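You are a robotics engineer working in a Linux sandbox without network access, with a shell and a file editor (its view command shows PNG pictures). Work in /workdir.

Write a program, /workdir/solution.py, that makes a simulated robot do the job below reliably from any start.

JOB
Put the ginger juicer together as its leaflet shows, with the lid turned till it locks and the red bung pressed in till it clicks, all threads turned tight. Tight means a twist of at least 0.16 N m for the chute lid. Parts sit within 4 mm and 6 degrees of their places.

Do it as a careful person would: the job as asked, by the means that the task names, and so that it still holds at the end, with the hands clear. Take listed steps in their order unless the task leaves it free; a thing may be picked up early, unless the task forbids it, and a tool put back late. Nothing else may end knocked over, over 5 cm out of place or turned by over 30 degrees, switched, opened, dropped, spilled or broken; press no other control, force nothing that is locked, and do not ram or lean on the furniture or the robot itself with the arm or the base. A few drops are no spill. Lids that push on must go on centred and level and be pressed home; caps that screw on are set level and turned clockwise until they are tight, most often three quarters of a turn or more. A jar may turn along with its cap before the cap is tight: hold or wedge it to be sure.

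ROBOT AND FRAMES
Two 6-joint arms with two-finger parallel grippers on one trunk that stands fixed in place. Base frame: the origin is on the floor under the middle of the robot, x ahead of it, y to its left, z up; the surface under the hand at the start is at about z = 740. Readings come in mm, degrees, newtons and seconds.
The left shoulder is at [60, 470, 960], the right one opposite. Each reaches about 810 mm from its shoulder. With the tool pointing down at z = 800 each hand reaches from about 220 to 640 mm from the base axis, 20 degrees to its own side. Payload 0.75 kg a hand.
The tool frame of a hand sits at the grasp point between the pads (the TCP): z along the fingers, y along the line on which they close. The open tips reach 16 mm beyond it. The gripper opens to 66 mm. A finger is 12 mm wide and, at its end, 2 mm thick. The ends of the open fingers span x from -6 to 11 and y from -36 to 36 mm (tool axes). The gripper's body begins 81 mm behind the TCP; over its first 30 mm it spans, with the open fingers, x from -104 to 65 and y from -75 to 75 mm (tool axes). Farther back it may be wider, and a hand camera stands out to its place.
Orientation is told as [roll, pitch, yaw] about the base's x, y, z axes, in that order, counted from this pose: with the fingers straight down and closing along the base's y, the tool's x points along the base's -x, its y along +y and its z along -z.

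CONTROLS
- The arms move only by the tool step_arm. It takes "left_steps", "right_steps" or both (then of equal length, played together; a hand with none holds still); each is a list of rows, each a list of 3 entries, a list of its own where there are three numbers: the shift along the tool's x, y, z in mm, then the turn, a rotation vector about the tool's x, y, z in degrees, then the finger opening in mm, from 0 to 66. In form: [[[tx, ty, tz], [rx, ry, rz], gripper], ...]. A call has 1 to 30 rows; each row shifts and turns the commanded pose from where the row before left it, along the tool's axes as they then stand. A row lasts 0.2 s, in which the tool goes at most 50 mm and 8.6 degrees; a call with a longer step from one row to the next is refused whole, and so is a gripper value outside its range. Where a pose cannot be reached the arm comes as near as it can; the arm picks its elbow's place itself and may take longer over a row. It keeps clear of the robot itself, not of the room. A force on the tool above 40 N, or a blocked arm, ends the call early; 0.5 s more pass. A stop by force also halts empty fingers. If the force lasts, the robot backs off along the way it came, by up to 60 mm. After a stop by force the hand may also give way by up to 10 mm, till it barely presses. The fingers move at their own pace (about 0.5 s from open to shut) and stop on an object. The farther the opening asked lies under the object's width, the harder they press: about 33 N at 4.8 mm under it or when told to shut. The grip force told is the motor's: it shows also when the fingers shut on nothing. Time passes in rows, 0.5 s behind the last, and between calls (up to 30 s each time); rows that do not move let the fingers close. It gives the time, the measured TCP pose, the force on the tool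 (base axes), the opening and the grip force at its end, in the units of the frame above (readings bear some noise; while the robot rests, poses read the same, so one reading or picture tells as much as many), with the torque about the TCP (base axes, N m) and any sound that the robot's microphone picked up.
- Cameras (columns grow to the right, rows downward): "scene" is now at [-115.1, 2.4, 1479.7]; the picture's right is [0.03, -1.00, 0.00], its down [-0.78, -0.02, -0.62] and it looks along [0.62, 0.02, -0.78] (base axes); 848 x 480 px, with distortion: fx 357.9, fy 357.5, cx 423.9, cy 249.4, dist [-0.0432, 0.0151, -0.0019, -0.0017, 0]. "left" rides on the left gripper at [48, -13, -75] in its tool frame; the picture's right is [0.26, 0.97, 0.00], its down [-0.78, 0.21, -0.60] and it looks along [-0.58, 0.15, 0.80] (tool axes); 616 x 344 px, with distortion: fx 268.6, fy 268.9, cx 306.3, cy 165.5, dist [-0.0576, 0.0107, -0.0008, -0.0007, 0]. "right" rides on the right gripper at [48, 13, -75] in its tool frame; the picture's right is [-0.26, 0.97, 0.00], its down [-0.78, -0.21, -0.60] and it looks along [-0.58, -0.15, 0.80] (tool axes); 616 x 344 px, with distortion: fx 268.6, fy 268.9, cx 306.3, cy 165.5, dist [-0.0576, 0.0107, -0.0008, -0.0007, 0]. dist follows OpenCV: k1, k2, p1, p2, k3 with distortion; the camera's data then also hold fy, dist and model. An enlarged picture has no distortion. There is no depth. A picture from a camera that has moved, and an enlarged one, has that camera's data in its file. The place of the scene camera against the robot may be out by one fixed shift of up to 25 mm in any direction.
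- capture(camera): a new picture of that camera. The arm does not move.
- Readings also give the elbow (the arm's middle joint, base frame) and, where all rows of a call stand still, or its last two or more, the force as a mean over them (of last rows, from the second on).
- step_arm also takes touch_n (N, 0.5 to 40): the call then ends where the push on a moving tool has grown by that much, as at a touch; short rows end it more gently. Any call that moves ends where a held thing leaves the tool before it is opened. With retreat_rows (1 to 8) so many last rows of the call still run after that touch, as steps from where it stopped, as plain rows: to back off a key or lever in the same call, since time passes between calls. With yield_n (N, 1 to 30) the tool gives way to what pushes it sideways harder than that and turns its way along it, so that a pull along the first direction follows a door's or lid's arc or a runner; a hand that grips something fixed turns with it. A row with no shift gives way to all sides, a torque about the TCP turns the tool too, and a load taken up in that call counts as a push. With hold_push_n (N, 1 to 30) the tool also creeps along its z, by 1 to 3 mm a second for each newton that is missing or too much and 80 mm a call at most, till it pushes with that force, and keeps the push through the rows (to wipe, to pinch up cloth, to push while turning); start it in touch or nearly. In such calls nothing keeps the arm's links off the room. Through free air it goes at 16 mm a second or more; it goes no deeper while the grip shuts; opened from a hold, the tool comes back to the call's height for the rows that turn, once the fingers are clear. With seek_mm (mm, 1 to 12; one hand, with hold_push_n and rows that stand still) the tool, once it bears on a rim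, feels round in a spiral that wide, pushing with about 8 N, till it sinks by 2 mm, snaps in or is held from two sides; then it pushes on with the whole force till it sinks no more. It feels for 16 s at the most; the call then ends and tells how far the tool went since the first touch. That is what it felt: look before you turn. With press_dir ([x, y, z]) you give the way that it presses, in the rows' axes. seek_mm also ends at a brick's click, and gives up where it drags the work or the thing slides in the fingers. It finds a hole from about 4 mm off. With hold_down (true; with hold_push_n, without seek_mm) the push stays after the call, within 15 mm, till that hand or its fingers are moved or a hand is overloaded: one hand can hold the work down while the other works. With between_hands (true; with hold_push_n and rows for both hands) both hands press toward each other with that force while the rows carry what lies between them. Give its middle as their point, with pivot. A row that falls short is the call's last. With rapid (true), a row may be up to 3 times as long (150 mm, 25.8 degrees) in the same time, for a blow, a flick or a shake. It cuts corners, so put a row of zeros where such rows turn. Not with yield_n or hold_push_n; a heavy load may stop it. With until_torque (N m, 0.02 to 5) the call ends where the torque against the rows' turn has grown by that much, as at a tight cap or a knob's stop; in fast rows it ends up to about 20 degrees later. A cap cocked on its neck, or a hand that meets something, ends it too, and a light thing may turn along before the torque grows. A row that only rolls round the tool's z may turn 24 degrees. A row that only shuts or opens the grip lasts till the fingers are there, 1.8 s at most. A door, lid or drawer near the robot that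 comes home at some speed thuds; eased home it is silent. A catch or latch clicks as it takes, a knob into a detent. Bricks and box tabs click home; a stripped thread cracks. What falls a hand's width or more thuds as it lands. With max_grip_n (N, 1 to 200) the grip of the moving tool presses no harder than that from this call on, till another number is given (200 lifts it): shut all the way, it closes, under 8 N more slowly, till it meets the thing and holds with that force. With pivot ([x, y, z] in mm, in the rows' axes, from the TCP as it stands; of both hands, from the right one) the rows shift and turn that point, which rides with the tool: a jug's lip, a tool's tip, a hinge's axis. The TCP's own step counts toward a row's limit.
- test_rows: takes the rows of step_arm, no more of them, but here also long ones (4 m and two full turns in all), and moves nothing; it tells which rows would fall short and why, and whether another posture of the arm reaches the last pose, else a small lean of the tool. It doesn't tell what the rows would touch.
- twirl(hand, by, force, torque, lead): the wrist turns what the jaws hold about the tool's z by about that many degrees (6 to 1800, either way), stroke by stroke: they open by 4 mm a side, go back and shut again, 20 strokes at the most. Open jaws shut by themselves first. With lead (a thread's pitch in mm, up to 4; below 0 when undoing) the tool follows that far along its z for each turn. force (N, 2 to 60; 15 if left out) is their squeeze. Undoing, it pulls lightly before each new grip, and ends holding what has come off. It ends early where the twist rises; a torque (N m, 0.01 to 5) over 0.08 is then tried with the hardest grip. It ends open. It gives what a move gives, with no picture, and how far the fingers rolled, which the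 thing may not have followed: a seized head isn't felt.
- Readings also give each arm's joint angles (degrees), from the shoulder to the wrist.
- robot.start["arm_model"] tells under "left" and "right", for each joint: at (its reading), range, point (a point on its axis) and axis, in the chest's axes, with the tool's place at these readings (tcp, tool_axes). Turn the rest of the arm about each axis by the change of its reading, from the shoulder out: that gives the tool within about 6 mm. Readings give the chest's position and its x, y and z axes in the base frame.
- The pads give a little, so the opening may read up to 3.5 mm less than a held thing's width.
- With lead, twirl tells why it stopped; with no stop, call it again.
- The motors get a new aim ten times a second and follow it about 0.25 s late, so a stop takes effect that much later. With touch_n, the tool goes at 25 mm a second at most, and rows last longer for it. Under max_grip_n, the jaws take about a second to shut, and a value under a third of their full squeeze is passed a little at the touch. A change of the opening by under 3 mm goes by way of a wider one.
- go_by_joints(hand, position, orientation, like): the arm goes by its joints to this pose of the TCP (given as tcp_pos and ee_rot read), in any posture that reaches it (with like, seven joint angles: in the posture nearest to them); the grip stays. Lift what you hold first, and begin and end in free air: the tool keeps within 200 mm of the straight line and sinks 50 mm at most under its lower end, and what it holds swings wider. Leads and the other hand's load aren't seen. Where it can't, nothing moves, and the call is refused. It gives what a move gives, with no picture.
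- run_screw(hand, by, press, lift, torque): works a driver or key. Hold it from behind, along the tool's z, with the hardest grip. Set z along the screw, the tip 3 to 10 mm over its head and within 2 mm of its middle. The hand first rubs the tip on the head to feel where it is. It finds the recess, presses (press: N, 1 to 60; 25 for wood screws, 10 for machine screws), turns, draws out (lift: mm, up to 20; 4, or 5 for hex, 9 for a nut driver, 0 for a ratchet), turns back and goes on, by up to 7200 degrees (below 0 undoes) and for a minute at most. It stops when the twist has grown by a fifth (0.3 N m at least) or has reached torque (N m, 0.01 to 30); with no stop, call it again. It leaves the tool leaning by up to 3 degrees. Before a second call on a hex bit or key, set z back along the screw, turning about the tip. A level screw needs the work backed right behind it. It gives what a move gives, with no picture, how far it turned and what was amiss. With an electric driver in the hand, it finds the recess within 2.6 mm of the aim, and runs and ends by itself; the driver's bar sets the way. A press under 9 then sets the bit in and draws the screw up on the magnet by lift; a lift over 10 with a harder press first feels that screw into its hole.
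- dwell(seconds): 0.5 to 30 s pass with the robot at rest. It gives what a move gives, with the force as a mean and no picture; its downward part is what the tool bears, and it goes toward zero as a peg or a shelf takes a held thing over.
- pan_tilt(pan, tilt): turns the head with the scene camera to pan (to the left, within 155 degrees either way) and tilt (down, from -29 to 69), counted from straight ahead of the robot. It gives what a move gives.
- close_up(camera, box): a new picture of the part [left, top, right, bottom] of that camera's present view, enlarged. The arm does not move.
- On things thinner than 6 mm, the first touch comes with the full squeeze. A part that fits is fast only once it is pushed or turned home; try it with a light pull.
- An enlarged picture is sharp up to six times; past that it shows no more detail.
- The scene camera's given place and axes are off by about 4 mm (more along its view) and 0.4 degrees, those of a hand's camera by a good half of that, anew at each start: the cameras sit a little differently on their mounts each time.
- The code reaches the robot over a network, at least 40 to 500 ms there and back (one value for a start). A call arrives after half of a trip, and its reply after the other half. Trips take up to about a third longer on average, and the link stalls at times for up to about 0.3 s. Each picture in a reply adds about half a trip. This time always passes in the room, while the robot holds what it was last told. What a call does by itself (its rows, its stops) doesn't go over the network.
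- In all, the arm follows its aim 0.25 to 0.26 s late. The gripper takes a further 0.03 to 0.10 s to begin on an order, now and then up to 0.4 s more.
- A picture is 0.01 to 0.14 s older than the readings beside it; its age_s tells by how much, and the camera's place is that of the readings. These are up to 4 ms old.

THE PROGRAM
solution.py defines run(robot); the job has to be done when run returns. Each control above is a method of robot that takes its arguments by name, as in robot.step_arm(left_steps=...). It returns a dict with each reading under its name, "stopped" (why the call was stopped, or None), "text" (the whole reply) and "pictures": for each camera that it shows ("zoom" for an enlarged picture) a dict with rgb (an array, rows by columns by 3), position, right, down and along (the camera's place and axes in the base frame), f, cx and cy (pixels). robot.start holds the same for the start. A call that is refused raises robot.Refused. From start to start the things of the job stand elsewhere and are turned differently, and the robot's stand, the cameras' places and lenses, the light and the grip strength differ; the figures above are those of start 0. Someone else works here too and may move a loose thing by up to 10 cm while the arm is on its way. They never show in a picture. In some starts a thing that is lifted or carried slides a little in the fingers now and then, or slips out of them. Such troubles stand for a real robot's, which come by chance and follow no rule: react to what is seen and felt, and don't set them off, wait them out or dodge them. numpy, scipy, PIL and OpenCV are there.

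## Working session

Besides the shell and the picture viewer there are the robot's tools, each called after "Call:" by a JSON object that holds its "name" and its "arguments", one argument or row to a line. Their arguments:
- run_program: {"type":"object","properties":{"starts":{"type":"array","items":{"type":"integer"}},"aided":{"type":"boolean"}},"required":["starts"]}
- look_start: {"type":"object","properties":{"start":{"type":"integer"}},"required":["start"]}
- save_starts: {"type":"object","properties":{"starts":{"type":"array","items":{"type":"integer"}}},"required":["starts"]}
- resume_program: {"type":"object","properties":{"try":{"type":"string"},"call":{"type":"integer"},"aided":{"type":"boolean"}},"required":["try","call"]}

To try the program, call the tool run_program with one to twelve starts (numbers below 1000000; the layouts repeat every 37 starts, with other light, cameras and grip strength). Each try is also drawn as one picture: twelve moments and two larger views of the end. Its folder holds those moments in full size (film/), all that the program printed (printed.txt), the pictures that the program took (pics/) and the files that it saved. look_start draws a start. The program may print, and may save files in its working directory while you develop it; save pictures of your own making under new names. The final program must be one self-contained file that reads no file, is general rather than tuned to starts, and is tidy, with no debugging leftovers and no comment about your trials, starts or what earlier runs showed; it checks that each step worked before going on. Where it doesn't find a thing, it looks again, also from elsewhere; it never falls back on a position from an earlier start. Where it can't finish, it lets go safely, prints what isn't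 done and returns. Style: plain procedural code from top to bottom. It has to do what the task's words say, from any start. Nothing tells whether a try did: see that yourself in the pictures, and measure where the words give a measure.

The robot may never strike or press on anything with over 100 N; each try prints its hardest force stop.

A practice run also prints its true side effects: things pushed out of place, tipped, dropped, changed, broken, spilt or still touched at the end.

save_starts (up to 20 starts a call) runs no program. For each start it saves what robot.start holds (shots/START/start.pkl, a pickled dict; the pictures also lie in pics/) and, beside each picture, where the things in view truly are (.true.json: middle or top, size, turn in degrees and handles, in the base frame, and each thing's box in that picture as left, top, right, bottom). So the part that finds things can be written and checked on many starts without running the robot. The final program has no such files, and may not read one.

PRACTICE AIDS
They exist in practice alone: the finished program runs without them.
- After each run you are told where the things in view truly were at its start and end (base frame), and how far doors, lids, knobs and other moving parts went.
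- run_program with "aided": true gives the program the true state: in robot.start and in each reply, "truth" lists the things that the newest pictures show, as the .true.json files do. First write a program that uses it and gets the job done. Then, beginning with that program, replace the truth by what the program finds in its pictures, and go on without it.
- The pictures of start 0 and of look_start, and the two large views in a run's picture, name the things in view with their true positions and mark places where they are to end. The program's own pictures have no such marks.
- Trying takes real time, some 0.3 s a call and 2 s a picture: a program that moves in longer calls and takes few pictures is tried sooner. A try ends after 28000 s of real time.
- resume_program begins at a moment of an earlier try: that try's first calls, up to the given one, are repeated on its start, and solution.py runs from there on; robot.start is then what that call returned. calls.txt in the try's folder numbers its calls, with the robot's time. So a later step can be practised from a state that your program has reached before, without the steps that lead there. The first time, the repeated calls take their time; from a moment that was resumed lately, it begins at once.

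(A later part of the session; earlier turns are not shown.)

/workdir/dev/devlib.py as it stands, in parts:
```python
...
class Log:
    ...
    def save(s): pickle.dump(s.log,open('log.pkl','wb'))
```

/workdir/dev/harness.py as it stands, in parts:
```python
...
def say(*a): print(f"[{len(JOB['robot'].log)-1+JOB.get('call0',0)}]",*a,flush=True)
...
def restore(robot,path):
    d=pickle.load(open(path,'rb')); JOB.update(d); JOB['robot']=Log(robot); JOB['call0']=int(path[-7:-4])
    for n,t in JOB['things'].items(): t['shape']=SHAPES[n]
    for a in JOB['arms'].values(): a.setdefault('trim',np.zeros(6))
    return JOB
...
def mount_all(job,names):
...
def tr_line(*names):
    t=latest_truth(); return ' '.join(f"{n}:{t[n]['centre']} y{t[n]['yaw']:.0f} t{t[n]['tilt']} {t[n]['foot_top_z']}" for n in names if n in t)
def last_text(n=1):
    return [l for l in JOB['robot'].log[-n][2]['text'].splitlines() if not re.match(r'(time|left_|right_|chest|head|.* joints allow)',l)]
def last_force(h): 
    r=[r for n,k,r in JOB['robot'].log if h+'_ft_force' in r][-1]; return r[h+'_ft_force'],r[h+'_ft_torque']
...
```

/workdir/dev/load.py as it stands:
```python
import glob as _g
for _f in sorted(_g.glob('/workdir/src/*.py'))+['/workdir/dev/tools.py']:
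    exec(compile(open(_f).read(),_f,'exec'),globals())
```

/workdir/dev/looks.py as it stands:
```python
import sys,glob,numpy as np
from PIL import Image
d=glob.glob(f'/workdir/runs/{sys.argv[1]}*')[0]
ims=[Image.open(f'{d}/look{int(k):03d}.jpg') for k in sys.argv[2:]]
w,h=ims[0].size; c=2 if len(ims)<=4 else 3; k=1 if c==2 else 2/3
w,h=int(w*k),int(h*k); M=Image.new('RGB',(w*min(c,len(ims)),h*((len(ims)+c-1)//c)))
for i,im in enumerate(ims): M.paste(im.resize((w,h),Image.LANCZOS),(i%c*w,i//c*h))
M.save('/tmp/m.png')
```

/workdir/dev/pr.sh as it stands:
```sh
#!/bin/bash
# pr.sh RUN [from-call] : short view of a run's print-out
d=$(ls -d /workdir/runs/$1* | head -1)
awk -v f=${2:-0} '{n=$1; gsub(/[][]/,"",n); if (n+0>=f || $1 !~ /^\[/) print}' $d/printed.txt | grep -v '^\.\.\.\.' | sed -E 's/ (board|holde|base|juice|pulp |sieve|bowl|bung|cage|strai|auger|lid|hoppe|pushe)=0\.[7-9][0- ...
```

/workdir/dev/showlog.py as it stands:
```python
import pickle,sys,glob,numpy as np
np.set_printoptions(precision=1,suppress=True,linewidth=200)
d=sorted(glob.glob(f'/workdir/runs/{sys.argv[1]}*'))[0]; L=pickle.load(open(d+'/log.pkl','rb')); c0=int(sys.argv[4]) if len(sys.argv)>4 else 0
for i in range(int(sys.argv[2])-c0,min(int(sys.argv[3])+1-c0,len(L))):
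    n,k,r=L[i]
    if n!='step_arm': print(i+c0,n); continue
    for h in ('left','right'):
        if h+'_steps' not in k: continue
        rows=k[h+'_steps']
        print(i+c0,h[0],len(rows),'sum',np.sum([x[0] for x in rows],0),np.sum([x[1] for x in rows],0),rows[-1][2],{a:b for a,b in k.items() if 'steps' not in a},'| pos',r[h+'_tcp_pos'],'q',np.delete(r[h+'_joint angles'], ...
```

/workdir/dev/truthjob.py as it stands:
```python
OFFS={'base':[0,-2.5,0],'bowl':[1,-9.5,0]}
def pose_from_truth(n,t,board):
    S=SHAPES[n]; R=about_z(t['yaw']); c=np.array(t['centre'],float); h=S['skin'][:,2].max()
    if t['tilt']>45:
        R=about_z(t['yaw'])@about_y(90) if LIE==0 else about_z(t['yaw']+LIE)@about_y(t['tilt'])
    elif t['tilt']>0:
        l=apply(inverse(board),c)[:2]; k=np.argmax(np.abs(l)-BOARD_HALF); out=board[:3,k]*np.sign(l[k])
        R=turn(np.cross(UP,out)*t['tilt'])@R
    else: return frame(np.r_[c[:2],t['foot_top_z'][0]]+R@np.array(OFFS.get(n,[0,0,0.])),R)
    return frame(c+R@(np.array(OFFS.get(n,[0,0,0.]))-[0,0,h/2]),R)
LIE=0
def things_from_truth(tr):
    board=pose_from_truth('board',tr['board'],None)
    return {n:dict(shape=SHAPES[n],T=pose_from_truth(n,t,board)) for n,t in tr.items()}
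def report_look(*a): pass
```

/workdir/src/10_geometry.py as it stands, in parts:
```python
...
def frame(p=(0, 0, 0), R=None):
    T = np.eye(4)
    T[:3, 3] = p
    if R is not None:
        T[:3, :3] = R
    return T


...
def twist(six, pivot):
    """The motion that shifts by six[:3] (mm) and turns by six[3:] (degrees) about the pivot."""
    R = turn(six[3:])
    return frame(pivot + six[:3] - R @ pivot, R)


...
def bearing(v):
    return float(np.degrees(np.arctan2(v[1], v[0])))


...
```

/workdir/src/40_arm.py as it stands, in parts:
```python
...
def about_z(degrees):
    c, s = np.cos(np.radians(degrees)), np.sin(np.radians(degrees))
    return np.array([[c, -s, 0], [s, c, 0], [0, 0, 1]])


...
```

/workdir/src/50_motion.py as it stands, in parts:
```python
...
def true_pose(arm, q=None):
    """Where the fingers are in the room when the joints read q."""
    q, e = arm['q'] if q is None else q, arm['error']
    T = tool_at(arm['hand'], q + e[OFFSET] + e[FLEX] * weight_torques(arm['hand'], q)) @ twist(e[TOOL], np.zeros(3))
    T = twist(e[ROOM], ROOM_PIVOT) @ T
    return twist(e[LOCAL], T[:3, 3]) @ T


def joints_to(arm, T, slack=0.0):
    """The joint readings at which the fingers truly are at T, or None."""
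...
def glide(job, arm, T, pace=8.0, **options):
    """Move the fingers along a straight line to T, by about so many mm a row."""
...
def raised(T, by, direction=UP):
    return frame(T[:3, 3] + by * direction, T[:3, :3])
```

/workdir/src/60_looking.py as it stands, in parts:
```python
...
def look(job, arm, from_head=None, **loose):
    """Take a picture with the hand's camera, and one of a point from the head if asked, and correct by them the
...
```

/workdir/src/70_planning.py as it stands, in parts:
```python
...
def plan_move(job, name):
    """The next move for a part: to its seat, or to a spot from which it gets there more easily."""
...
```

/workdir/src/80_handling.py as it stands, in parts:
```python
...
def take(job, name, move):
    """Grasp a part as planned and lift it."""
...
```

Call:
{"name": "resume_program", "arguments": {
  "try": "019_start2",
  "call": 167,
  "aided": true
}}

```text
start 2: the program crashed; ended at 314 s after 54 calls; force stops 0; side effects: none; picture: runs/020_start2/film.png
truly, at the start (base frame, mm): juicer base middle [552.0, -24.0, 816.0], turned -54.0 degrees; juice cup middle [580.0, -243.0, 788.0], turned -91.0 degrees; froth sieve middle [459.0, -425.0, 752.0], turned -145.0 degrees; pulp cup middle [360.0, -202.0, 788.0], turned 94.0 degrees; juicing bowl middle [603.0, 246.0, 783.0], turned 6.0 degrees; wiper cage middle [421.0, 349.0, 777.0], turned -36.0 degrees; strainer screen middle [404.0, 195.0, 779.0], turned 46.0 degrees; juicer auger middle [289.0, 371.0, 773.0], turned -167.0 degrees; feed hopper middle [328.0, -30.0, 768.0], turned 110.0 degrees; ginger pusher middle [308.0, -274.0, 791.0], turned 76.0 degrees; spout bung middle [353.0, -341.0, 769.0], turned -91.0 degrees; chute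 lid middle [574.0, -360.0, 778.0], turned 84.0 degrees; juicer prep board middle [472.0, -17.0, 746.0], turned -91.0 degrees; bung holder middle [353.0, -341.0, 759.0], turned -91.0 degrees
truly, at the end (base frame, mm): juicer base middle [552.0, -24.0, 816.0], turned -54.0 degrees; juice cup middle [493.0, 56.0, 798.0], turned -55.0 degrees; froth sieve middle [494.0, 56.0, 832.0], turned -39.0 degrees; pulp cup middle [608.0, -106.0, 798.0], turned -8.0 degrees; juicing bowl middle [556.0, -18.0, 883.0], turned -55.0 degrees; wiper cage middle [549.0, -25.0, 882.0], turned 34.0 degrees; strainer screen middle [356.0, 203.0, 779.0], turned 64.0 degrees; juicer auger middle [289.0, 371.0, 773.0], turned -167.0 degrees; feed hopper middle [328.0, -30.0, 768.0], turned 110.0 degrees; ginger pusher middle [308.0, -274.0, 791.0], turned 76.0 degrees; spout bung middle [505.0, 39.0, 889.0], turned 80.0 degrees; chute lid middle [574.0, -360.0, 778.0], turned 84.0 degrees; juicer prep board middle [472.0, -17.0, 746.0], turned -91.0 degrees; bung holder middle [353.0, -341.0, 759.0], turned -91.0 degrees
2 -0.  -0.   0.  -0. ]  strainer: est-true [ 0.8 -0.2  0.2] tilt 0.9/1 foot 782.0
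[]
............................................................................................................................................................................................................................................................................................................................................................................................................................................................................................................................................................................................................................................................................................................................................................................................................................................................................................................................................................................................................................................................................................................................................................................................................................................................................................................................................................................................................................................................................................................................................................
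Traceback (most recent call last):
  File "solution.py", line 6, in run
    for n in ['cage','strainer','auger']: mount_all(job,[n]); say(tr_line('bowl',n))
                                          ~~~~~~~~~^^^^^^^^^
  File "<string>", line 49, in mount_all
  File "/workdir/src/80_handling.py", line 55, in put
    travel(job, arm, joints_to(arm, hand_at(entry + 20), 4))
    ~~~~~~^^^^^^^^^^^^^^^^^^^^^^^^^^^^^^^^^^^^^^^^^^^^^^^^^^
  File "/workdir/src/55_routes.py", line 118, in travel
    raise Trouble('a move was stopped: %s' % reply['stopped'])
<run_path>.Trouble: a move was stopped: stopped in row 8 (left hand): the held thing left the tool; the commanded pose is now the measured one
```

```bash
cd /workdir; dev/pr.sh 020_start2 | grep -v nudge
```

```text
[167] checkpoint
[167] PLAN cage left (37.4, 45, 4.7) 37 2.5 
[171] look l auger=0.61/165 board=0.65/17 all=0.80/429 shift [0.6 -1.8 0.9 0.1 0.6 0.4] cage: est-true [-0.3 -1.7 -0.] tilt 0.0/0 foot 752.0
[174] look l auger=0.55/107 board=0.47/17 all=0.82/386 shift [0.2 0.5 -0.2 -0. 0.1 -0.2] cage: est-true [-0.2 -1.3 -0.] tilt 0.0/0 foot 752.0
[175] take miss [0.69 0.59 1.38]
[176] width 2.6
[178] look l auger=0.60/151 all=0.61/164 shift [0.3 -0.6 0.2 0.1 0. 0.2] cage: est-true [0.1 -1.9 0.8] tilt 0.5/0 foot 783.0
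[181] look l bung=0.30/91 board=0.44/34 all=0.75/1970 shift [-1.1 0.4 -0.8 0.1 -0.2 -0.1] cage: est-true [-0.5 -0.5 0.8] tilt 0.0/0 foot 932.0
[182] REFUSED it found no way there; nothing moved
[183] REFUSED it found no way there; nothing moved
[184] hover miss [-0.11 0.77 1.63]
[186] look l bung=0.32/88 board=0.36/33 all=0.77/1887 shift [-0.1 0. 0.2 0. -0.1 -0.] cage: est-true [-0.4 -0. 0.6] tilt 0.4/0 foot 922.0
[186] REFUSED it found no way there; nothing moved
[187] REFUSED it found no way there; nothing moved
[188] REFUSED it found no way there; nothing moved
[189] REFUSED it found no way there; nothing moved
[190] REFUSED it found no way there; nothing moved
[191] REFUSED it found no way there; nothing moved
[192] REFUSED it found no way there; nothing moved
[193] hover miss [0.23 -0.22 0.16]
[195] look l base=0.46/134 pulp =0.67/30 board=0.44/18 all=0.78/632 shift [1.4 -0.1 0.6 0.2 0.1 -0.1] cage: est-true [1.3 -0. 1.2] tilt 0.4/0 foot 903.0
[195] entry miss [0.35 -0.48 0.09]
[197] look l base=0.61/112 bowl=0.56/119 board=0.19/16 all=0.74/489 shift [-0.5 0.2 -0.6 -0.1 -0.1 -0.] cage: est-true [0.5 0.2 0.7] tilt 0.4/1 foot 882.0
[197] seat miss [0.72 -0.52 6.56]
[201] look l bowl=0.46/495 bung=0.49/88 board=0.31/32 all=0.75/2443 shift [-0.1 0.1 -0.1 -0. -0. -0.] cage: est-true [0.3 -0.2 0.] tilt 0.1/0 foot 857.0
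[201] checkpoint
[201] bowl:[556.0, -18.0, 883.0] y-55 t0 [852.0, 914.0] cage:[549.0, -25.0, 882.0] y34 t0 [857.0, 907.0]
[201] checkpoint
[201] PLAN strainer left (-32, 50.5, 3.3) 44 2.9 
[204] look l all=0.93/212 shift [2. -0.3 0.5 0.1 0.3 -0.3] strainer: est-true [1.4 0.7 0.8] tilt 0.0/0 foot 752.0
[207] look l all=0.96/198 shift [0.2 0.1 -0.2 0.1 0.1 0.] strainer: est-true [1.6 0.8 0.8] tilt 0.0/0 foot 752.0
[208] take miss [-0.4 -0.32 -0.86]
[209] width 4.2
[211] look l shift [0.2 0.2 -0. -0. 0. -0.] strainer: est-true [0.8 -0.2 0.2] tilt 0.9/1 foot 782.0
[]
Traceback (most recent call last):
 File "solution.py", line 6, in run
 for n in ['cage','strainer','auger']: mount_all(job,[n]); say(tr_line('bowl',n))
 ~~~~~~~~~^^^^^^^^^
 File "<string>", line 49, in mount_all
 File "/workdir/src/80_handling.py", line 55, in put
 travel(job, arm, joints_to(arm, hand_at(entry + 20), 4))
 ~~~~~~^^^^^^^^^^^^^^^^^^^^^^^^^^^^^^^^^^^^^^^^^^^^^^^^^^
 File "/workdir/src/55_routes.py", line 118, in travel
 raise Trouble('a move was stopped: %s' % reply['stopped'])
<run_path>.Trouble: a move was stopped: stopped in row 8 (left hand): the held thing left the tool; the commanded pose is now the measured one
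```

```bash
cd /workdir; python3 dev/looks.py 020_start2 186 197 207 211; python3 dev/showlog.py 020_start2 179 213 167 | grep -v 'capt\|close'; cat runs/020_start2/calls.txt | tail -5
```

```text
179 l 30 sum [ 361.9 -189.2   -1. ] [ 30.1   2.1 -64.5] 0.0 {} | pos [513.7, -27.7, 991.4] q [ 42.6  48.7  34.5  19.4  63.5 148.6] F [23.8, -21.3, 3.6] w 2.7 
182 l 2 sum [-6.8 -2.3 10.2] [ 0.1 -0.3 -0.5] 0.0 {} | pos [514.2, -28.2, 984.4] q [ 42.6  48.6  36.2  19.6  62.  148.1] F [-5.6, 5.6, -5.4] w 2.6 
183 l 1 sum [-11.5  -0.6  14.5] [-0.3 -1.5 -0.4] 0.0 {} | pos [514.4, -27.8, 971.3] q [ 42.6  48.6  38.4  19.8  60.2 147.5] F [11.9, -11.1, 3.2] w 2.6 
184 l 1 sum [ 3.1 -0.8 -2.1] [ 0.   0.2 -0. ] 0.0 {} | pos [514.6, -27.7, 980.1] q [ 42.6  48.8  36.4  19.4  61.9 148.3] F [-17.9, 17.3, -4.8] w 2.6 
187 l 1 sum [  6.7   1.1 -10.2] [0.4 1.5 0.3] 0.0 {} | pos [514.1, -28.3, 973.9] q [ 42.6  48.2  38.9  20.1  59.7 147.4] F [22.0, -21.0, 1.0] w 2.6 
188 l 1 sum [-10.   -1.3  14.4] [-0.2 -1.5 -0.5] 0.0 {} | pos [517.0, -28.6, 974.3] q [ 42.6  49.5  36.2  19.1  61.3 148.6] F [-18.4, 16.7, -4.3] w 2.6 
189 l 1 sum [  9.1   2.1 -14.5] [0.3 1.5 0.5] 0.0 {} | pos [515.9, -29.8, 972.6] q [ 42.6  49.3  37.1  19.9  60.6 147.7] F [23.2, -20.7, 2.6] w 2.6 
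190 l 1 sum [-0.8 -0.9 -0.8] [ 0.3 -0.2 -0.1] 0.0 {} | pos [516.6, -27.6, 975.2] q [ 42.6  48.6  37.8  19.2  60.2 147.9] F [22.2, -19.3, 1.8] w 2.6 
191 l 1 sum [-10.6   1.8  12.8] [-1.1 -1.4 -0.4] 0.0 {} | pos [513.2, -27.1, 967.5] q [ 42.6  48.6  39.1  20.   60.1 147.3] F [-2.0, 1.2, -3.4] w 2.6 
192 l 1 sum [ 13.6  -1.8 -13.8] [1.1 1.8 0.4] 0.0 {} | pos [516.4, -28.5, 977.7] q [ 42.6  48.6  37.5  19.3  60.4 148.1] F [8.8, -7.9, -1.4] w 2.6 
193 l 1 sum [-2.8  1.4  0.9] [-0.4 -0.2 -0. ] 0.0 {} | pos [515.2, -28.3, 974.2] q [ 42.6  48.3  38.7  19.7  59.6 147.9] F [23.1, -21.4, 2.0] w 2.6 
194 l 4 sum [-14.3  -0.3  18.1] [-0.3 -0.9 -0.2] 0.0 {} | pos [514.0, -28.0, 961.6] q [ 42.7  48.1  41.5  20.4  57.5 146.5] F [15.2, -14.1, 4.2] w 2.6 
196 l 8 sum [-11.4   0.6  13.2] [ 0.7  1.1 -0. ] 0.0 {} | pos [514.9, -28.0, 940.1] q [ 42.8  47.7  46.4  21.   52.3 145.3] F [14.5, -13.4, -0.2] w 2.6 
198 l 1 sum [0. 0. 0.] [0. 0. 0.] 13.7 {} | pos [513.9, -28.1, 935.6] q [ 42.8  47.7  47.4  21.4  51.6 145.1] F [18.8, -18.6, 0.7] w 13.6 
199 l 4 sum [ 20.8  -0.8 -23.7] [0.3 0.6 0. ] 13.7 {} | pos [513.3, -27.9, 959.8] q [ 42.8  46.9  44.3  20.6  55.  146.5] F [0.6, -0.9, -6.7] w 13.6 
202 l 30 sum [  8.  159.7 -32.2] [-42.2 -18.5 145.9] 23.3 {} | pos [412.5, 126.8, 974.3] q [ 49.1  39.5  48.6 -12.5 105.4  12.8] F [12.5, -15.5, 1.8] w 23.7 
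203 l 20 sum [-38.1   9.8 130.4] [-6.  22.7 57.2] 23.3 {} | pos [369.2, 189.0, 846.6] q [ 52.3  45.3  71.1 -21.6  99.9 -35. ] F [1.7, -2.2, 3.3] w 23.7 
205 l 3 sum [-14.7   2.1  19.1] [-0.2  0.1 -0.6] 23.3 {} | pos [369.0, 189.7, 823.4] q [ 52.3  47.5  71.8 -21.6  97.2 -33. ] F [1.5, -2.3, 4.0] w 23.7 
206 go_by_joints
208 l 4 sum [-16.8  -2.1  23. ] [0.7 1.3 0.3] 23.3 {} | pos [368.2, 191.9, 805.6] q [ 52.1  48.9  72.9 -21.4  94.8 -32.2] F [1.1, 0.0, 3.5] w 23.7 
209 l 1 sum [0. 0. 0.] [0. 0. 0.] 0.0 {} | pos [368.2, 192.0, 805.2] q [ 52.2  49.   72.9 -21.5  94.8 -31.9] F [-3.3, 4.5, 5.3] w 4.2 
210 l 6 sum [ 25.5   2.4 -36.4] [-1.3 -1.8 -0.8] 0.0 {} | pos [367.1, 192.0, 834.8] q [ 52.3  45.8  72.8 -21.6  97.9 -33.7] F [0.8, -1.5, -8.0] w 4.2 
212 l 30 sum [ 183.2  218.8 -138.5] [-58.1   2.4  97.5] 0.0 {} | pos [363.2, 197.1, 990.8] q [ 52.6  32.7  64.9 -24.9 116.1 -42.6] F [0.4, -2.3, 4.5] w 0.0 stopped in row 8 (left hand): the held thing left the tool; the commanded pose is now the measured one
208 307.6 s step_arm
209 308.6 s step_arm
210 310.3 s step_arm
211 310.4 s capture
212 313.6 s step_arm
```

View /tmp/m.png

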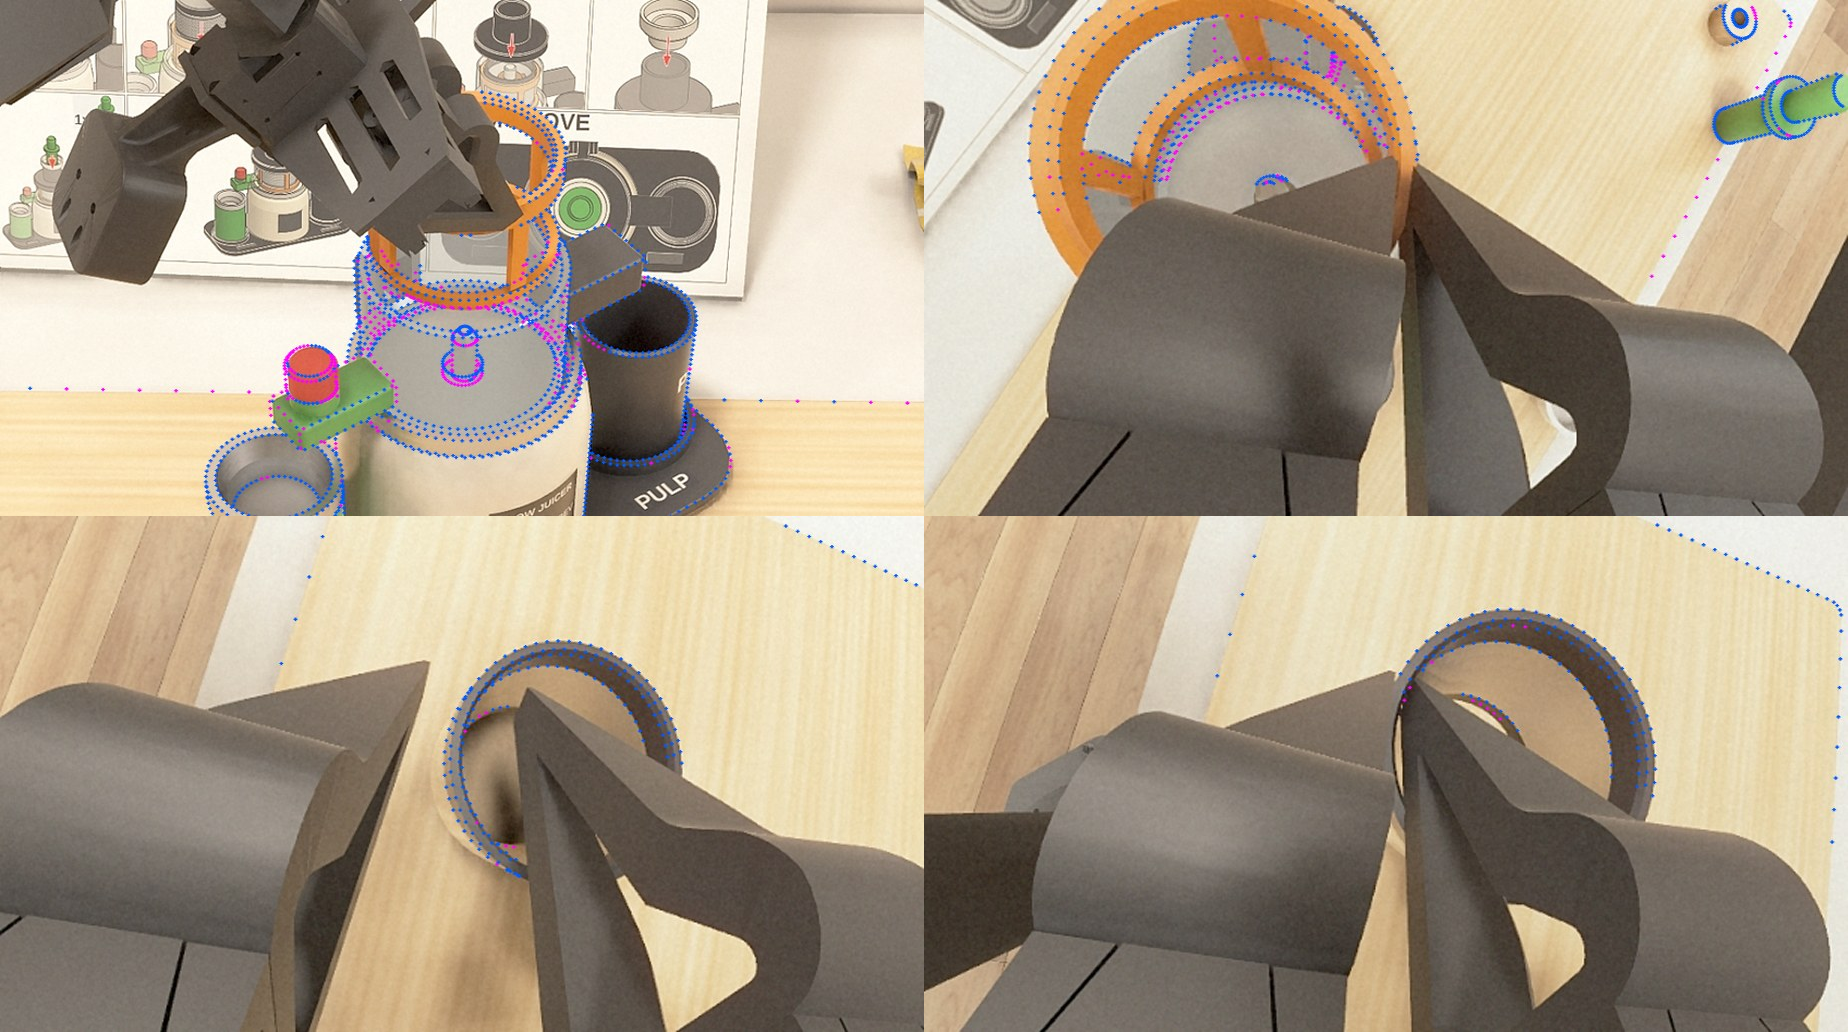

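```bash
cd /workdir; cat > solution.py <<'E'
exec(open('/workdir/dev/harness.py').read())
def run(robot):
    job=restore(robot,'/workdir/runs/020_start2/state201.pkl'); job['stop']=None
    try:
        n='strainer'; m=plan_move(job,n); arm=m['arm']; take(job,n,m)
        for k in range(5):
            glide(job,arm,raised(true_pose(arm),25),25); look(job,arm); say(arm['width'],arm['grasp'][:3,3],last_text(2))
        put(job,n,m); say(tr_line('bowl','cage',n))
        for n in ['auger']: mount_all(job,[n]); say(tr_line('bowl','cage','strainer',n))
    finally:
        job['robot'].save(); print(job['sounds']); print('.'*1500)
E
```

```text
(no output)
```

Call:
{"name": "resume_program", "arguments": {
  "try": "020_start2",
  "call": 201,
  "aided": true
}}

```text
start 2: the program ran to its end; ended at 378 s after 72 calls; force stops 0; side effects: none; picture: runs/021_start2/film.png
truly, at the start (base frame, mm): juicer base middle [552.0, -24.0, 816.0], turned -54.0 degrees; juice cup middle [580.0, -243.0, 788.0], turned -91.0 degrees; froth sieve middle [459.0, -425.0, 752.0], turned -145.0 degrees; pulp cup middle [360.0, -202.0, 788.0], turned 94.0 degrees; juicing bowl middle [603.0, 246.0, 783.0], turned 6.0 degrees; wiper cage middle [421.0, 349.0, 777.0], turned -36.0 degrees; strainer screen middle [404.0, 195.0, 779.0], turned 46.0 degrees; juicer auger middle [289.0, 371.0, 773.0], turned -167.0 degrees; feed hopper middle [328.0, -30.0, 768.0], turned 110.0 degrees; ginger pusher middle [308.0, -274.0, 791.0], turned 76.0 degrees; spout bung middle [353.0, -341.0, 769.0], turned -91.0 degrees; chute lid middle [574.0, -360.0, 778.0], turned 84.0 degrees; juicer prep board middle [472.0, -17.0, 746.0], turned -91.0 degrees; bung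 holder middle [353.0, -341.0, 759.0], turned -91.0 degrees
truly, at the end (base frame, mm): juicer base middle [552.0, -24.0, 816.0], turned -54.0 degrees; juice cup middle [493.0, 56.0, 798.0], turned -55.0 degrees; froth sieve middle [494.0, 56.0, 832.0], turned -39.0 degrees; pulp cup middle [608.0, -106.0, 798.0], turned -8.0 degrees; juicing bowl middle [557.0, -18.0, 883.0], turned -54.0 degrees; wiper cage middle [550.0, -25.0, 882.0], turned 34.0 degrees; strainer screen middle [549.0, -25.0, 884.0], turned -67.0 degrees; juicer auger middle [550.0, -25.0, 885.0], turned 9.0 degrees; feed hopper middle [328.0, -30.0, 768.0], turned 110.0 degrees; ginger pusher middle [308.0, -274.0, 791.0], turned 76.0 degrees; chute lid middle [574.0, -360.0, 778.0], turned 84.0 degrees; juicer prep board middle [472.0, -17.0, 746.0], turned -91.0 degrees; juicer leaflet middle [829.0, 27.0, 873.0], turned -93.0 degrees; bung holder middle [353.0, -341.0, 759.0], turned -91.0 degrees
0.82/85 pulp =0.84/87 bowl=0.88/120 cage=0.86/66 strai=0.66/79 auger=0.90/109 lid=0.83/313 board=0.71/34 all=0.82/784 shift [ 0.3 -0.   0.2  0.  -0.   0.1]  auger: est-true [-0.2 -0.2  1.3] tilt 0.2/0 foot 904.0
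[260] entry miss [1.37 0.16 0.54]
[262] look l base=0.81/62 pulp =0.83/36 bowl=0.66/122 cage=1.00/69 strai=0.89/151 auger=0.88/109 lid=0.84/308 board=0.79/39 all=0.83/787 shift [-0.2 -0.1 -0.  -0.  -0.1  0. ]  auger: est-true [0.4 0.1 0.3] tilt 0.5/1 foot 861.0
[262] seat miss [0.83 0.16 0.5 ]
[266] look l base=0.85/413 juice=0.98/45 sieve=0.94/112 pulp =0.90/174 bowl=0.82/283 cage=0.65/260 strai=0.85/208 auger=0.81/218 lid=0.82/311 board=0.65/46 all=0.82/2070 shift [-0.1  0.1  0.  -0.  -0.  -0. ]  auger: est-true [-0.7 -0.1 -0.1] tilt 0.2/0 foot 857.0
[266] checkpoint
[266] bowl:[557.0, -18.0, 883.0] y-54 t0 [852.0, 914.0] cage:[550.0, -25.0, 882.0] y34 t0 [857.0, 907.0] strainer:[549.0, -25.0, 884.0] y-67 t0 [857.0, 912.0] auger:[550.0, -25.0, 885.0] y9 t0 [857.0, 912.0]
[]
............................................................................................................................................................................................................................................................................................................................................................................................................................................................................................................................................................................................................................................................................................................................................................................................................................................................................................................................................................................................................................................................................................................................................................................................................................................................................................................................................................................................................................................................................................................................................................
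```

```bash
cd /workdir; dev/pr.sh 021_start2 | grep -v 'nudge\|REFUSED'
```

```text
[204] look l all=0.92/210 shift [2.1 0. 0.1 0.1 0.2 -0.2] strainer: est-true [1.4 0.6 0.8] tilt 0.0/0 foot 752.0
[207] look l all=0.94/197 shift [0.2 -0.1 0. 0.1 0.1 -0.] strainer: est-true [1.5 0.7 0.8] tilt 0.0/0 foot 752.0
[208] take miss [-0.38 -0.64 -0.71]
[209] width 4.2
[211] look l shift [0.1 0.1 0.1 -0.1 -0. -0.1] strainer: est-true [1.5 0.2 0.3] tilt 1.0/1 foot 782.0
[213] look l shift [0.1 0.2 0.1 0. 0. -0.1] strainer: est-true [1.3 0.4 -0.] tilt 0.8/1 foot 806.0
[213] 4.2 [-25.38 17.57 55.16] []
[215] look l shift [0.3 0.1 -0.1 -0. 0. -0.1] strainer: est-true [1.4 0. 0.2] tilt 0.7/1 foot 830.0
[215] 4.2 [-25.24 17.58 54.98] []
[217] look l all=0.92/63 shift [0.1 -0.1 -0.1 -0. -0. 0.1] strainer: est-true [1.7 0.1 -0.3] tilt 0.7/1 foot 854.0
[217] 4.2 [-25.26 17.58 54.95] []
[219] look l all=0.86/103 shift [0.2 -0.5 0.1 -0. 0. 0.1] strainer: est-true [1.6 -0.3 -0.1] tilt 0.6/1 foot 878.0
[219] 4.2 [-25.27 17.58 54.91] []
[221] look l all=0.78/125 shift [0.1 -0.4 0.2 0. 0. 0.1] strainer: est-true [1. -0.5 1.] tilt 0.6/1 foot 903.0
[221] 4.2 [-25.24 17.56 54.93] []
[225] look l bowl=0.66/408 bung=0.28/69 board=0.57/40 all=0.76/1910 shift [-0.3 -0.3 -0.2 -0.1 -0.1 -0.] strainer: est-true [0.4 0.2 0.] tilt 4.4/4 foot 927.0
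[227] hover miss [0.15 0.5 -0.43]
[229] look l bung=0.35/72 all=0.77/1904 shift [-0.1 0.1 -0.1 0. -0.1 0.] strainer: est-true [0.3 0.2 0.2] tilt 0.2/0 foot 919.0
[230] hover miss [-0.35 -0.21 0.97]
[232] look l all=0.83/515 shift [-0.5 0. 0.1 0. 0. -0.1] strainer: est-true [-0.1 0.3 0.6] tilt 0.8/1 foot 901.0
[232] entry miss [-0.77 0.21 -2.43]
[234] look l all=0.84/515 shift [0.1 -0. 0.9 0. -0.1 0.1] strainer: est-true [-0.1 0.6 0.8] tilt 0.1/1 foot 869.0
[234] seat miss [-0.41 0.3 0.78]
[238] look l cage=0.67/375 bung=0.44/41 all=0.81/2404 shift [-0.4 -0.4 -0.2 0. -0. 0.] strainer: est-true [-0.5 -0.3 0.6] tilt 0.1/0 foot 857.0
[238] bowl:[557.0, -18.0, 883.0] y-54 t0 [852.0, 914.0] cage:[550.0, -25.0, 882.0] y34 t0 [857.0, 907.0] strainer:[549.0, -25.0, 884.0] y-67 t0 [857.0, 912.0]
[238] checkpoint
[238] PLAN auger left (0, 49, 16.0) 44 3.8 
[241] look l all=0.88/226 shift [0.3 0.9 0.1 0.2 0. -0.4] auger: est-true [-0.8 1.5 0.2] tilt 23.3/24 foot 734.0
[244] look l all=0.84/241 shift [0.2 0.2 0.1 0. -0.1 -0.1] auger: est-true [-0.8 1.7 0.2] tilt 22.8/24 foot 734.0
[245] take miss [0.98 -0.38 0.12]
[246] width 14.6
[248] look l all=0.97/35 shift [0. 0.5 0. 0.1 0. -0.3] auger: est-true [-0.5 0.9 0.6] tilt 22.9/23 foot 764.0
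[252] look l cage=0.61/262 board=0.59/46 all=0.79/1828 shift [-0.2 -0. 0.1 0. -0. 0.1] auger: est-true [0.4 -0.6 0.6] tilt 0.3/0 foot 929.0
[253] hover miss [-1.24 -0.18 -2.25]
[255] look l cage=0.63/289 board=0.62/47 all=0.81/1875 shift [-0.2 -0.1 0.2 -0. -0. 0.] auger: est-true [0.2 -0.2 0.6] tilt 0.6/1 foot 917.0
[258] hover miss [0.94 0.51 -0.58]
[260] look l strai=0.66/79 all=0.82/784 shift [0.3 -0. 0.2 0. -0. 0.1] auger: est-true [-0.2 -0.2 1.3] tilt 0.2/0 foot 904.0
[260] entry miss [1.37 0.16 0.54]
[262] look l bowl=0.66/122 all=0.83/787 shift [-0.2 -0.1 -0. -0. -0.1 0.] auger: est-true [0.4 0.1 0.3] tilt 0.5/1 foot 861.0
[262] seat miss [0.83 0.16 0.5]
[266] look l cage=0.65/260 board=0.65/46 all=0.82/2070 shift [-0.1 0.1 0. -0. -0. -0.] auger: est-true [-0.7 -0.1 -0.1] tilt 0.2/0 foot 857.0
[266] checkpoint
[266] bowl:[557.0, -18.0, 883.0] y-54 t0 [852.0, 914.0] cage:[550.0, -25.0, 882.0] y34 t0 [857.0, 907.0] strainer:[549.0, -25.0, 884.0] y-67 t0 [857.0, 912.0] auger:[550.0, -25.0, 885.0] y9 t0 [857.0,
[]
```

```bash
cd /workdir; cat > solution.py <<'E'
exec(open('/workdir/dev/harness.py').read())
def run(robot):
    job=restore(robot,'/workdir/runs/021_start2/state238.pkl'); job['stop']='lid'
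    try:
        n='auger'; m=plan_move(job,n); m['spin']=m['spin']@frame(R=about_z(-27)); take(job,n,m); put(job,n,m); say(tr_line('base','bowl','cage','strainer',n))
        mount_all(job,['lid']); say(tr_line('bowl','lid'))
    finally:
        job['robot'].save(); print(job['sounds']); print('.'*1500)
E
```

```text
(no output)
```

Call:
{"name": "resume_program", "arguments": {
  "try": "021_start2",
  "call": 238,
  "aided": true
}}

```text
start 2: the program ran to its end; ended at 413 s after 54 calls; force stops 0; side effects: jc lid is still touched; picture: runs/022_start2/film.png
truly, at the start (base frame, mm): juicer base middle [552.0, -24.0, 816.0], turned -54.0 degrees; juice cup middle [580.0, -243.0, 788.0], turned -91.0 degrees; froth sieve middle [459.0, -425.0, 752.0], turned -145.0 degrees; pulp cup middle [360.0, -202.0, 788.0], turned 94.0 degrees; juicing bowl middle [603.0, 246.0, 783.0], turned 6.0 degrees; wiper cage middle [421.0, 349.0, 777.0], turned -36.0 degrees; strainer screen middle [404.0, 195.0, 779.0], turned 46.0 degrees; juicer auger middle [289.0, 371.0, 773.0], turned -167.0 degrees; feed hopper middle [328.0, -30.0, 768.0], turned 110.0 degrees; ginger pusher middle [308.0, -274.0, 791.0], turned 76.0 degrees; spout bung middle [353.0, -341.0, 769.0], turned -91.0 degrees; chute lid middle [574.0, -360.0, 778.0], turned 84.0 degrees; juicer prep board middle [472.0, -17.0, 746.0], turned -91.0 degrees; bung holder middle [353.0, -341.0, 759.0], turned -91.0 degrees
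truly, at the end (base frame, mm): juicer base middle [552.0, -24.0, 816.0], turned -54.0 degrees; juice cup middle [493.0, 56.0, 798.0], turned -55.0 degrees; froth sieve middle [494.0, 56.0, 832.0], turned -39.0 degrees; pulp cup middle [608.0, -106.0, 798.0], turned -8.0 degrees; juicing bowl middle [558.0, -17.0, 883.0], turned -56.0 degrees; wiper cage middle [550.0, -24.0, 882.0], turned 35.0 degrees; strainer screen middle [549.0, -23.0, 884.0], turned -69.0 degrees; juicer auger middle [551.0, -26.0, 899.0], turned -19.0 degrees; feed hopper middle [328.0, -30.0, 768.0], turned 110.0 degrees; ginger pusher middle [308.0, -274.0, 791.0], turned 76.0 degrees; spout bung middle [507.0, 40.0, 889.0], turned 80.0 degrees; chute lid middle [550.0, -23.0, 934.0], turned -174.0 degrees; juicer prep board middle [472.0, -17.0, 746.0], turned -91.0 degrees; juicer leaflet middle [829.0, 27.0, 873.0], turned -93.0 degrees; bung holder middle [353.0, -341.0, 759.0], turned -91.0 degrees
0.5 -0.3  0.  -0.2  0.1]  lid: est-true [-0.7  0.1  0.6] tilt 0.7/1 foot 925.0
[283]   nudge [ 0.25 -0.26 -2.77] [ 0.03 -0.15  0.15 -0.08 -0.11 -0.02]
[283] hover miss [ 0.25 -0.26 -2.77]
[285] look r base=0.85/275 juice=0.70/30 sieve=0.97/149 pulp =0.89/66 bowl=0.68/149 cage=0.32/138 strai=0.45/47 auger=0.51/207 hoppe=0.94/63 bung=0.74/91 lid=0.90/408 board=0.83/65 all=0.71/1280 shift [-0.3 -0.   0.1  0.  -0.  -0. ]  lid: est-true [-1.  -0.1  0.5] tilt 0.4/1 foot 918.0
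[286]   nudge [-0.02  0.15 -0.95] [ 0.04 -0.21  0.22 -0.13 -0.17 -0.03]
[286] hover miss [-0.02  0.15 -0.95]
[288] look r base=0.72/32 juice=0.70/20 sieve=0.72/18 pulp =0.94/49 bowl=0.82/17 strai=0.35/46 auger=0.35/197 hoppe=0.90/20 lid=0.98/293 board=0.98/50 all=0.58/449 shift [-0.1  0.   0.4  0.  -0.  -0.1]  lid: est-true [-0.8 -0.6  0.9] tilt 0.2/0 foot 908.0
[288] seat miss [0.27 0.23 5.47]
[288] checkpoint
[288] bowl:[558.0, -17.0, 883.0] y-56 t0 [852.0, 914.0] lid:[550.0, -23.0, 934.0] y-174 t0 [908.0, 960.0]
[]
............................................................................................................................................................................................................................................................................................................................................................................................................................................................................................................................................................................................................................................................................................................................................................................................................................................................................................................................................................................................................................................................................................................................................................................................................................................................................................................................................................................................................................................................................................................................................................
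```

```bash
cd /workdir; dev/pr.sh 022_start2 | grep -v 'nudge\|REFUSED'
```

```text
[241] look l all=0.81/228 shift [0.4 0.8 -0. 0.2 0. -0.3] auger: est-true [-0.8 1.1 0.4] tilt 23.4/24 foot 734.0
[244] look l all=0.85/242 shift [0.2 0.2 0.2 0. -0. -0.1] auger: est-true [-0.9 1.6 0.4] tilt 22.9/24 foot 734.0
[245] take miss [0.84 -0.92 0.59]
[246] width 14.6
[248] look l all=0.94/17 shift [0. 0.3 0. 0.1 0. -0.2] auger: est-true [-1. 1. 0.3] tilt 22.8/23 foot 764.0
[252] look l bowl=0.53/433 cage=0.34/341 strai=0.53/215 bung=0.68/88 board=0.64/56 all=0.69/2386 shift [0.4 -0.2 0.1 0. -0.1 -0.1] auger: est-true [0.2 -0.9 1.1] tilt 0.9/1 foot 923.0
[253] hover miss [-0.87 0.51 -2.86]
[255] look l bowl=0.55/462 cage=0.36/342 strai=0.53/216 all=0.69/2428 shift [-0.1 -0.4 0.1 0.1 0. -0.] auger: est-true [0.3 -0.5 0.9] tilt 0.5/1 foot 917.0
[258] hover miss [-0.74 0.42 0.26]
[260] look l cage=0.23/66 strai=0.44/77 all=0.78/940 shift [0.5 -0.5 0.7 0.1 0. -0.] auger: est-true [0.9 -1. 0.7] tilt 0.6/1 foot 902.0
[260] entry miss [1.12 -1.17 -0.06]
[262] look l cage=0.32/68 bung=0.69/26 all=0.79/804 shift [0.2 -0.3 0.1 0. 0. -0.1] auger: est-true [0.5 -0.7 1.3] tilt 2.1/2 foot 870.0
[262] seat miss [1.93 -1.98 11.48]
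[266] look l bowl=0.59/508 cage=0.34/346 strai=0.67/286 auger=0.42/275 bung=0.65/175 board=0.69/52 all=0.68/2857 shift [-0.1 -0.4 0.1 0. -0. -0.] auger: est-true [-2.2 0.8 -14.2] tilt 0.1/2 foot 870.0
[266] base:[552.0, -24.0, 816.0] y-54 t0 [752.0, 880.0] bowl:[556.0, -17.0, 883.0] y-55 t0 [852.0, 914.0] cage:[548.0, -23.0, 882.0] y35 t0 [857.0, 907.0] strainer:[548.0, -24.0, 884.0] y-69 t0 [857.0
[266] checkpoint
[266] PLAN lid right (0, 40, 48.6) 37 0.4 
[271] look r all=0.97/371 shift [-1.2 0.3 0.1 -0. -0. -0.2] lid: est-true [-1.4 -0.7 0.6] tilt 0.0/0 foot 752.0
[273] look r all=0.95/360 shift [-0.4 0. 0.3 0. -0.1 -0.1] lid: est-true [-1.7 -0.8 0.6] tilt 0.0/0 foot 752.0
[275] take miss [-0.58 -0.43 -0.87]
[276] width 46.7
[278] look r shift [-0. -0.2 0.1 -0. -0. -0.] lid: est-true [-2.1 -0.4 0.5] tilt 0.2/0 foot 780.0
[282] look r bowl=0.64/183 cage=0.33/175 auger=0.48/208 all=0.71/1401 shift [-0.3 0.5 -0.3 0. -0.2 0.1] lid: est-true [-0.7 0.1 0.6] tilt 0.7/1 foot 925.0
[283] hover miss [0.25 -0.26 -2.77]
[285] look r bowl=0.68/149 cage=0.32/138 strai=0.45/47 auger=0.51/207 all=0.71/1280 shift [-0.3 -0. 0.1 0. -0. -0.] lid: est-true [-1. -0.1 0.5] tilt 0.4/1 foot 918.0
[286] hover miss [-0.02 0.15 -0.95]
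[288] look r strai=0.35/46 auger=0.35/197 all=0.58/449 shift [-0.1 0. 0.4 0. -0. -0.1] lid: est-true [-0.8 -0.6 0.9] tilt 0.2/0 foot 908.0
[288] seat miss [0.27 0.23 5.47]
[288] checkpoint
[288] bowl:[558.0, -17.0, 883.0] y-56 t0 [852.0, 914.0] lid:[550.0, -23.0, 934.0] y-174 t0 [908.0, 960.0]
[]
```

```bash
cd /workdir
cat > solution.py <<'E'
exec(open('/workdir/dev/harness.py').read())
def run(robot):
    job=restore(robot,'/workdir/runs/022_start2/state288.pkl'); job['stop']=None; arm=job['arms']['right']
    try:
        c=job['things']['lid']['T'][:3,3].copy(); T0=true_pose(arm)
        print([(a,None if (q:=joints_to(arm,twist(np.r_[0,0,0,0,0,a],c)@T0)) is None else q.round()) for a in range(60,-91,-15)])
        for a,dz in ((0,-3),(0,-6),(-8,-6),(-16,-6),(-24,-6),(-32,-6),(-40,-6),(-48,-6),(-56,-6)):
            r=glide(job,arm,twist(np.r_[0,0,dz,0,0,a],c)@T0,6); say(a,last_force('right'),last_text(),arm['width'])
            look(job,arm); say(tr_line('base','bowl','lid'), bearing(true_pose(arm)[:3,1])-bearing(T0[:3,1]))
    finally:
        job['robot'].save(); print(job['sounds']); print('.'*1500)
E
```

```text
(no output)
```

Call:
{"name": "resume_program", "arguments": {
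  "try": "022_start2",
  "call": 288,
  "aided": true
}}

```text
start 2: the program crashed; ended at 420 s after 10 calls; force stops 0; side effects: jc lid is still touched; picture: runs/023_start2/film.png
truly, at the start (base frame, mm): juicer base middle [552.0, -24.0, 816.0], turned -54.0 degrees; juice cup middle [580.0, -243.0, 788.0], turned -91.0 degrees; froth sieve middle [459.0, -425.0, 752.0], turned -145.0 degrees; pulp cup middle [360.0, -202.0, 788.0], turned 94.0 degrees; juicing bowl middle [603.0, 246.0, 783.0], turned 6.0 degrees; wiper cage middle [421.0, 349.0, 777.0], turned -36.0 degrees; strainer screen middle [404.0, 195.0, 779.0], turned 46.0 degrees; juicer auger middle [289.0, 371.0, 773.0], turned -167.0 degrees; feed hopper middle [328.0, -30.0, 768.0], turned 110.0 degrees; ginger pusher middle [308.0, -274.0, 791.0], turned 76.0 degrees; spout bung middle [353.0, -341.0, 769.0], turned -91.0 degrees; chute lid middle [574.0, -360.0, 778.0], turned 84.0 degrees; juicer prep board middle [472.0, -17.0, 746.0], turned -91.0 degrees; bung holder middle [353.0, -341.0, 759.0], turned -91.0 degrees
truly, at the end (base frame, mm): juicer base middle [552.0, -24.0, 816.0], turned -54.0 degrees; juice cup middle [493.0, 56.0, 798.0], turned -55.0 degrees; froth sieve middle [494.0, 56.0, 832.0], turned -39.0 degrees; pulp cup middle [608.0, -106.0, 798.0], turned -8.0 degrees; juicing bowl middle [559.0, -17.0, 884.0], turned -55.0 degrees; wiper cage middle [551.0, -23.0, 884.0], turned 36.0 degrees; strainer screen middle [551.0, -24.0, 886.0], turned -68.0 degrees; juicer auger middle [551.0, -25.0, 887.0], turned -7.0 degrees; feed hopper middle [328.0, -30.0, 768.0], turned 110.0 degrees; ginger pusher middle [308.0, -274.0,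 791.0], turned 76.0 degrees; spout bung middle [508.0, 40.0, 892.0], turned 81.0 degrees; chute lid middle [554.0, -23.0, 935.0], turned 162.0 degrees; juicer prep board middle [472.0, -17.0, 746.0], turned -91.0 degrees; juicer leaflet middle [829.0, 27.0, 873.0], turned -93.0 degrees; bung holder middle [353.0, -341.0, 759.0], turned -91.0 degrees
 46.7
[298] look r base=0.34/77 juice=0.58/38 sieve=0.42/60 pulp =0.17/99 bowl=0.47/122 strai=0.24/62 auger=0.42/185 bung=0.55/22 lid=0.92/323 board=0.00/34 all=0.36/705 shift [ 2.1  1.2  0.2  0.2 -0.2 -0.1]  lid: est-true [ -4.5  -4.2 -12.1] tilt 3.9/2 foot 907.0
[298] base:[552.0, -24.0, 816.0] y-54 t0 [752.0, 880.0] bowl:[559.0, -17.0, 884.0] y-55 t2 [850.0, 919.0] lid:[554.0, -23.0, 935.0] y162 t2 [907.0, 964.0] -23.62067224940317
[]
............................................................................................................................................................................................................................................................................................................................................................................................................................................................................................................................................................................................................................................................................................................................................................................................................................................................................................................................................................................................................................................................................................................................................................................................................................................................................................................................................................................................................................................................................................................................................................
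Traceback (most recent call last):
  File "solution.py", line 8, in run
    r=glide(job,arm,twist(np.r_[0,0,dz,0,0,a],c)@T0,6); say(a,last_force('right'),last_text(),arm['width'])
  File "/workdir/src/50_motion.py", line 159, in glide
    raise Trouble('a straight move is out of reach')
<run_path>.Trouble: a straight move is out of reach
```

```bash
cd /workdir; grep -v '\] look\|\.\.\.\.' runs/023_start2/printed.txt | cut -c1-600
```

```text
[(60, array([ 32.,  52.,  34.,  33.,  72., 125.])), (45, array([ 35.,  43.,  50.,  26.,  57., 139.])), (30, array([ 38.,  40.,  57.,  14.,  49., 161.])), (15, None), (0, array([  45.,   42.,   52.,  -16.,   55., -150.])), (-15, array([  48.,   49.,   40.,  -25.,   67., -133.])), (-30, None), (-45, None), (-60, None), (-75, None), (-90, None)]
[289] 0 ([11.2, 13.2, 6.4], [-0.09, 0.29, -0.05]) [] 46.6
[290] base:[552.0, -24.0, 816.0] y-54 t0 [752.0, 880.0] bowl:[558.0, -17.0, 883.0] y-54 t0 [852.0, 915.0] lid:[551.0, -23.0, 935.0] y-174 t1 [908.0, 961.0] 0.048203799986268336
[291] 0 ([-16.5, -17.7, 0.4], [-0.06, -0.1, 0.04]) [] 46.6
[292] base:[552.0, -24.0, 816.0] y-54 t0 [752.0, 880.0] bowl:[558.0, -17.0, 883.0] y-54 t1 [852.0, 915.0] lid:[552.0, -23.0, 935.0] y-174 t1 [908.0, 961.0] 0.17639101379509725
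[293] -8 ([-15.7, -17.0, -0.3], [0.04, -0.21, 0.14]) [] 46.6
[294] base:[552.0, -24.0, 816.0] y-54 t0 [752.0, 880.0] bowl:[558.0, -17.0, 883.0] y-54 t1 [852.0, 915.0] lid:[552.0, -23.0, 934.0] y178 t1 [908.0, 961.0] -7.322983853253575
[295] -16 ([-16.9, -19.8, -0.8], [0.15, -0.08, 0.16]) [] 46.6
[296] base:[552.0, -24.0, 816.0] y-54 t0 [752.0, 880.0] bowl:[558.0, -17.0, 883.0] y-55 t1 [851.0, 915.0] lid:[552.0, -23.0, 934.0] y170 t1 [908.0, 961.0] -15.404567966609292
[297] -24 ([-9.8, -11.2, -0.6], [-0.49, 0.26, -0.01]) [] 46.7
[298] base:[552.0, -24.0, 816.0] y-54 t0 [752.0, 880.0] bowl:[559.0, -17.0, 884.0] y-55 t2 [850.0, 919.0] lid:[554.0, -23.0, 935.0] y162 t2 [907.0, 964.0] -23.62067224940317
[]
Traceback (most recent call last):
  File "solution.py", line 8, in run
    r=glide(job,arm,twist(np.r_[0,0,dz,0,0,a],c)@T0,6); say(a,last_force('right'),last_text(),arm['width'])
  File "/workdir/src/50_motion.py", line 159, in glide
    raise Trouble('a straight move is out of reach')
<run_path>.Trouble: a straight move is out of reach
```

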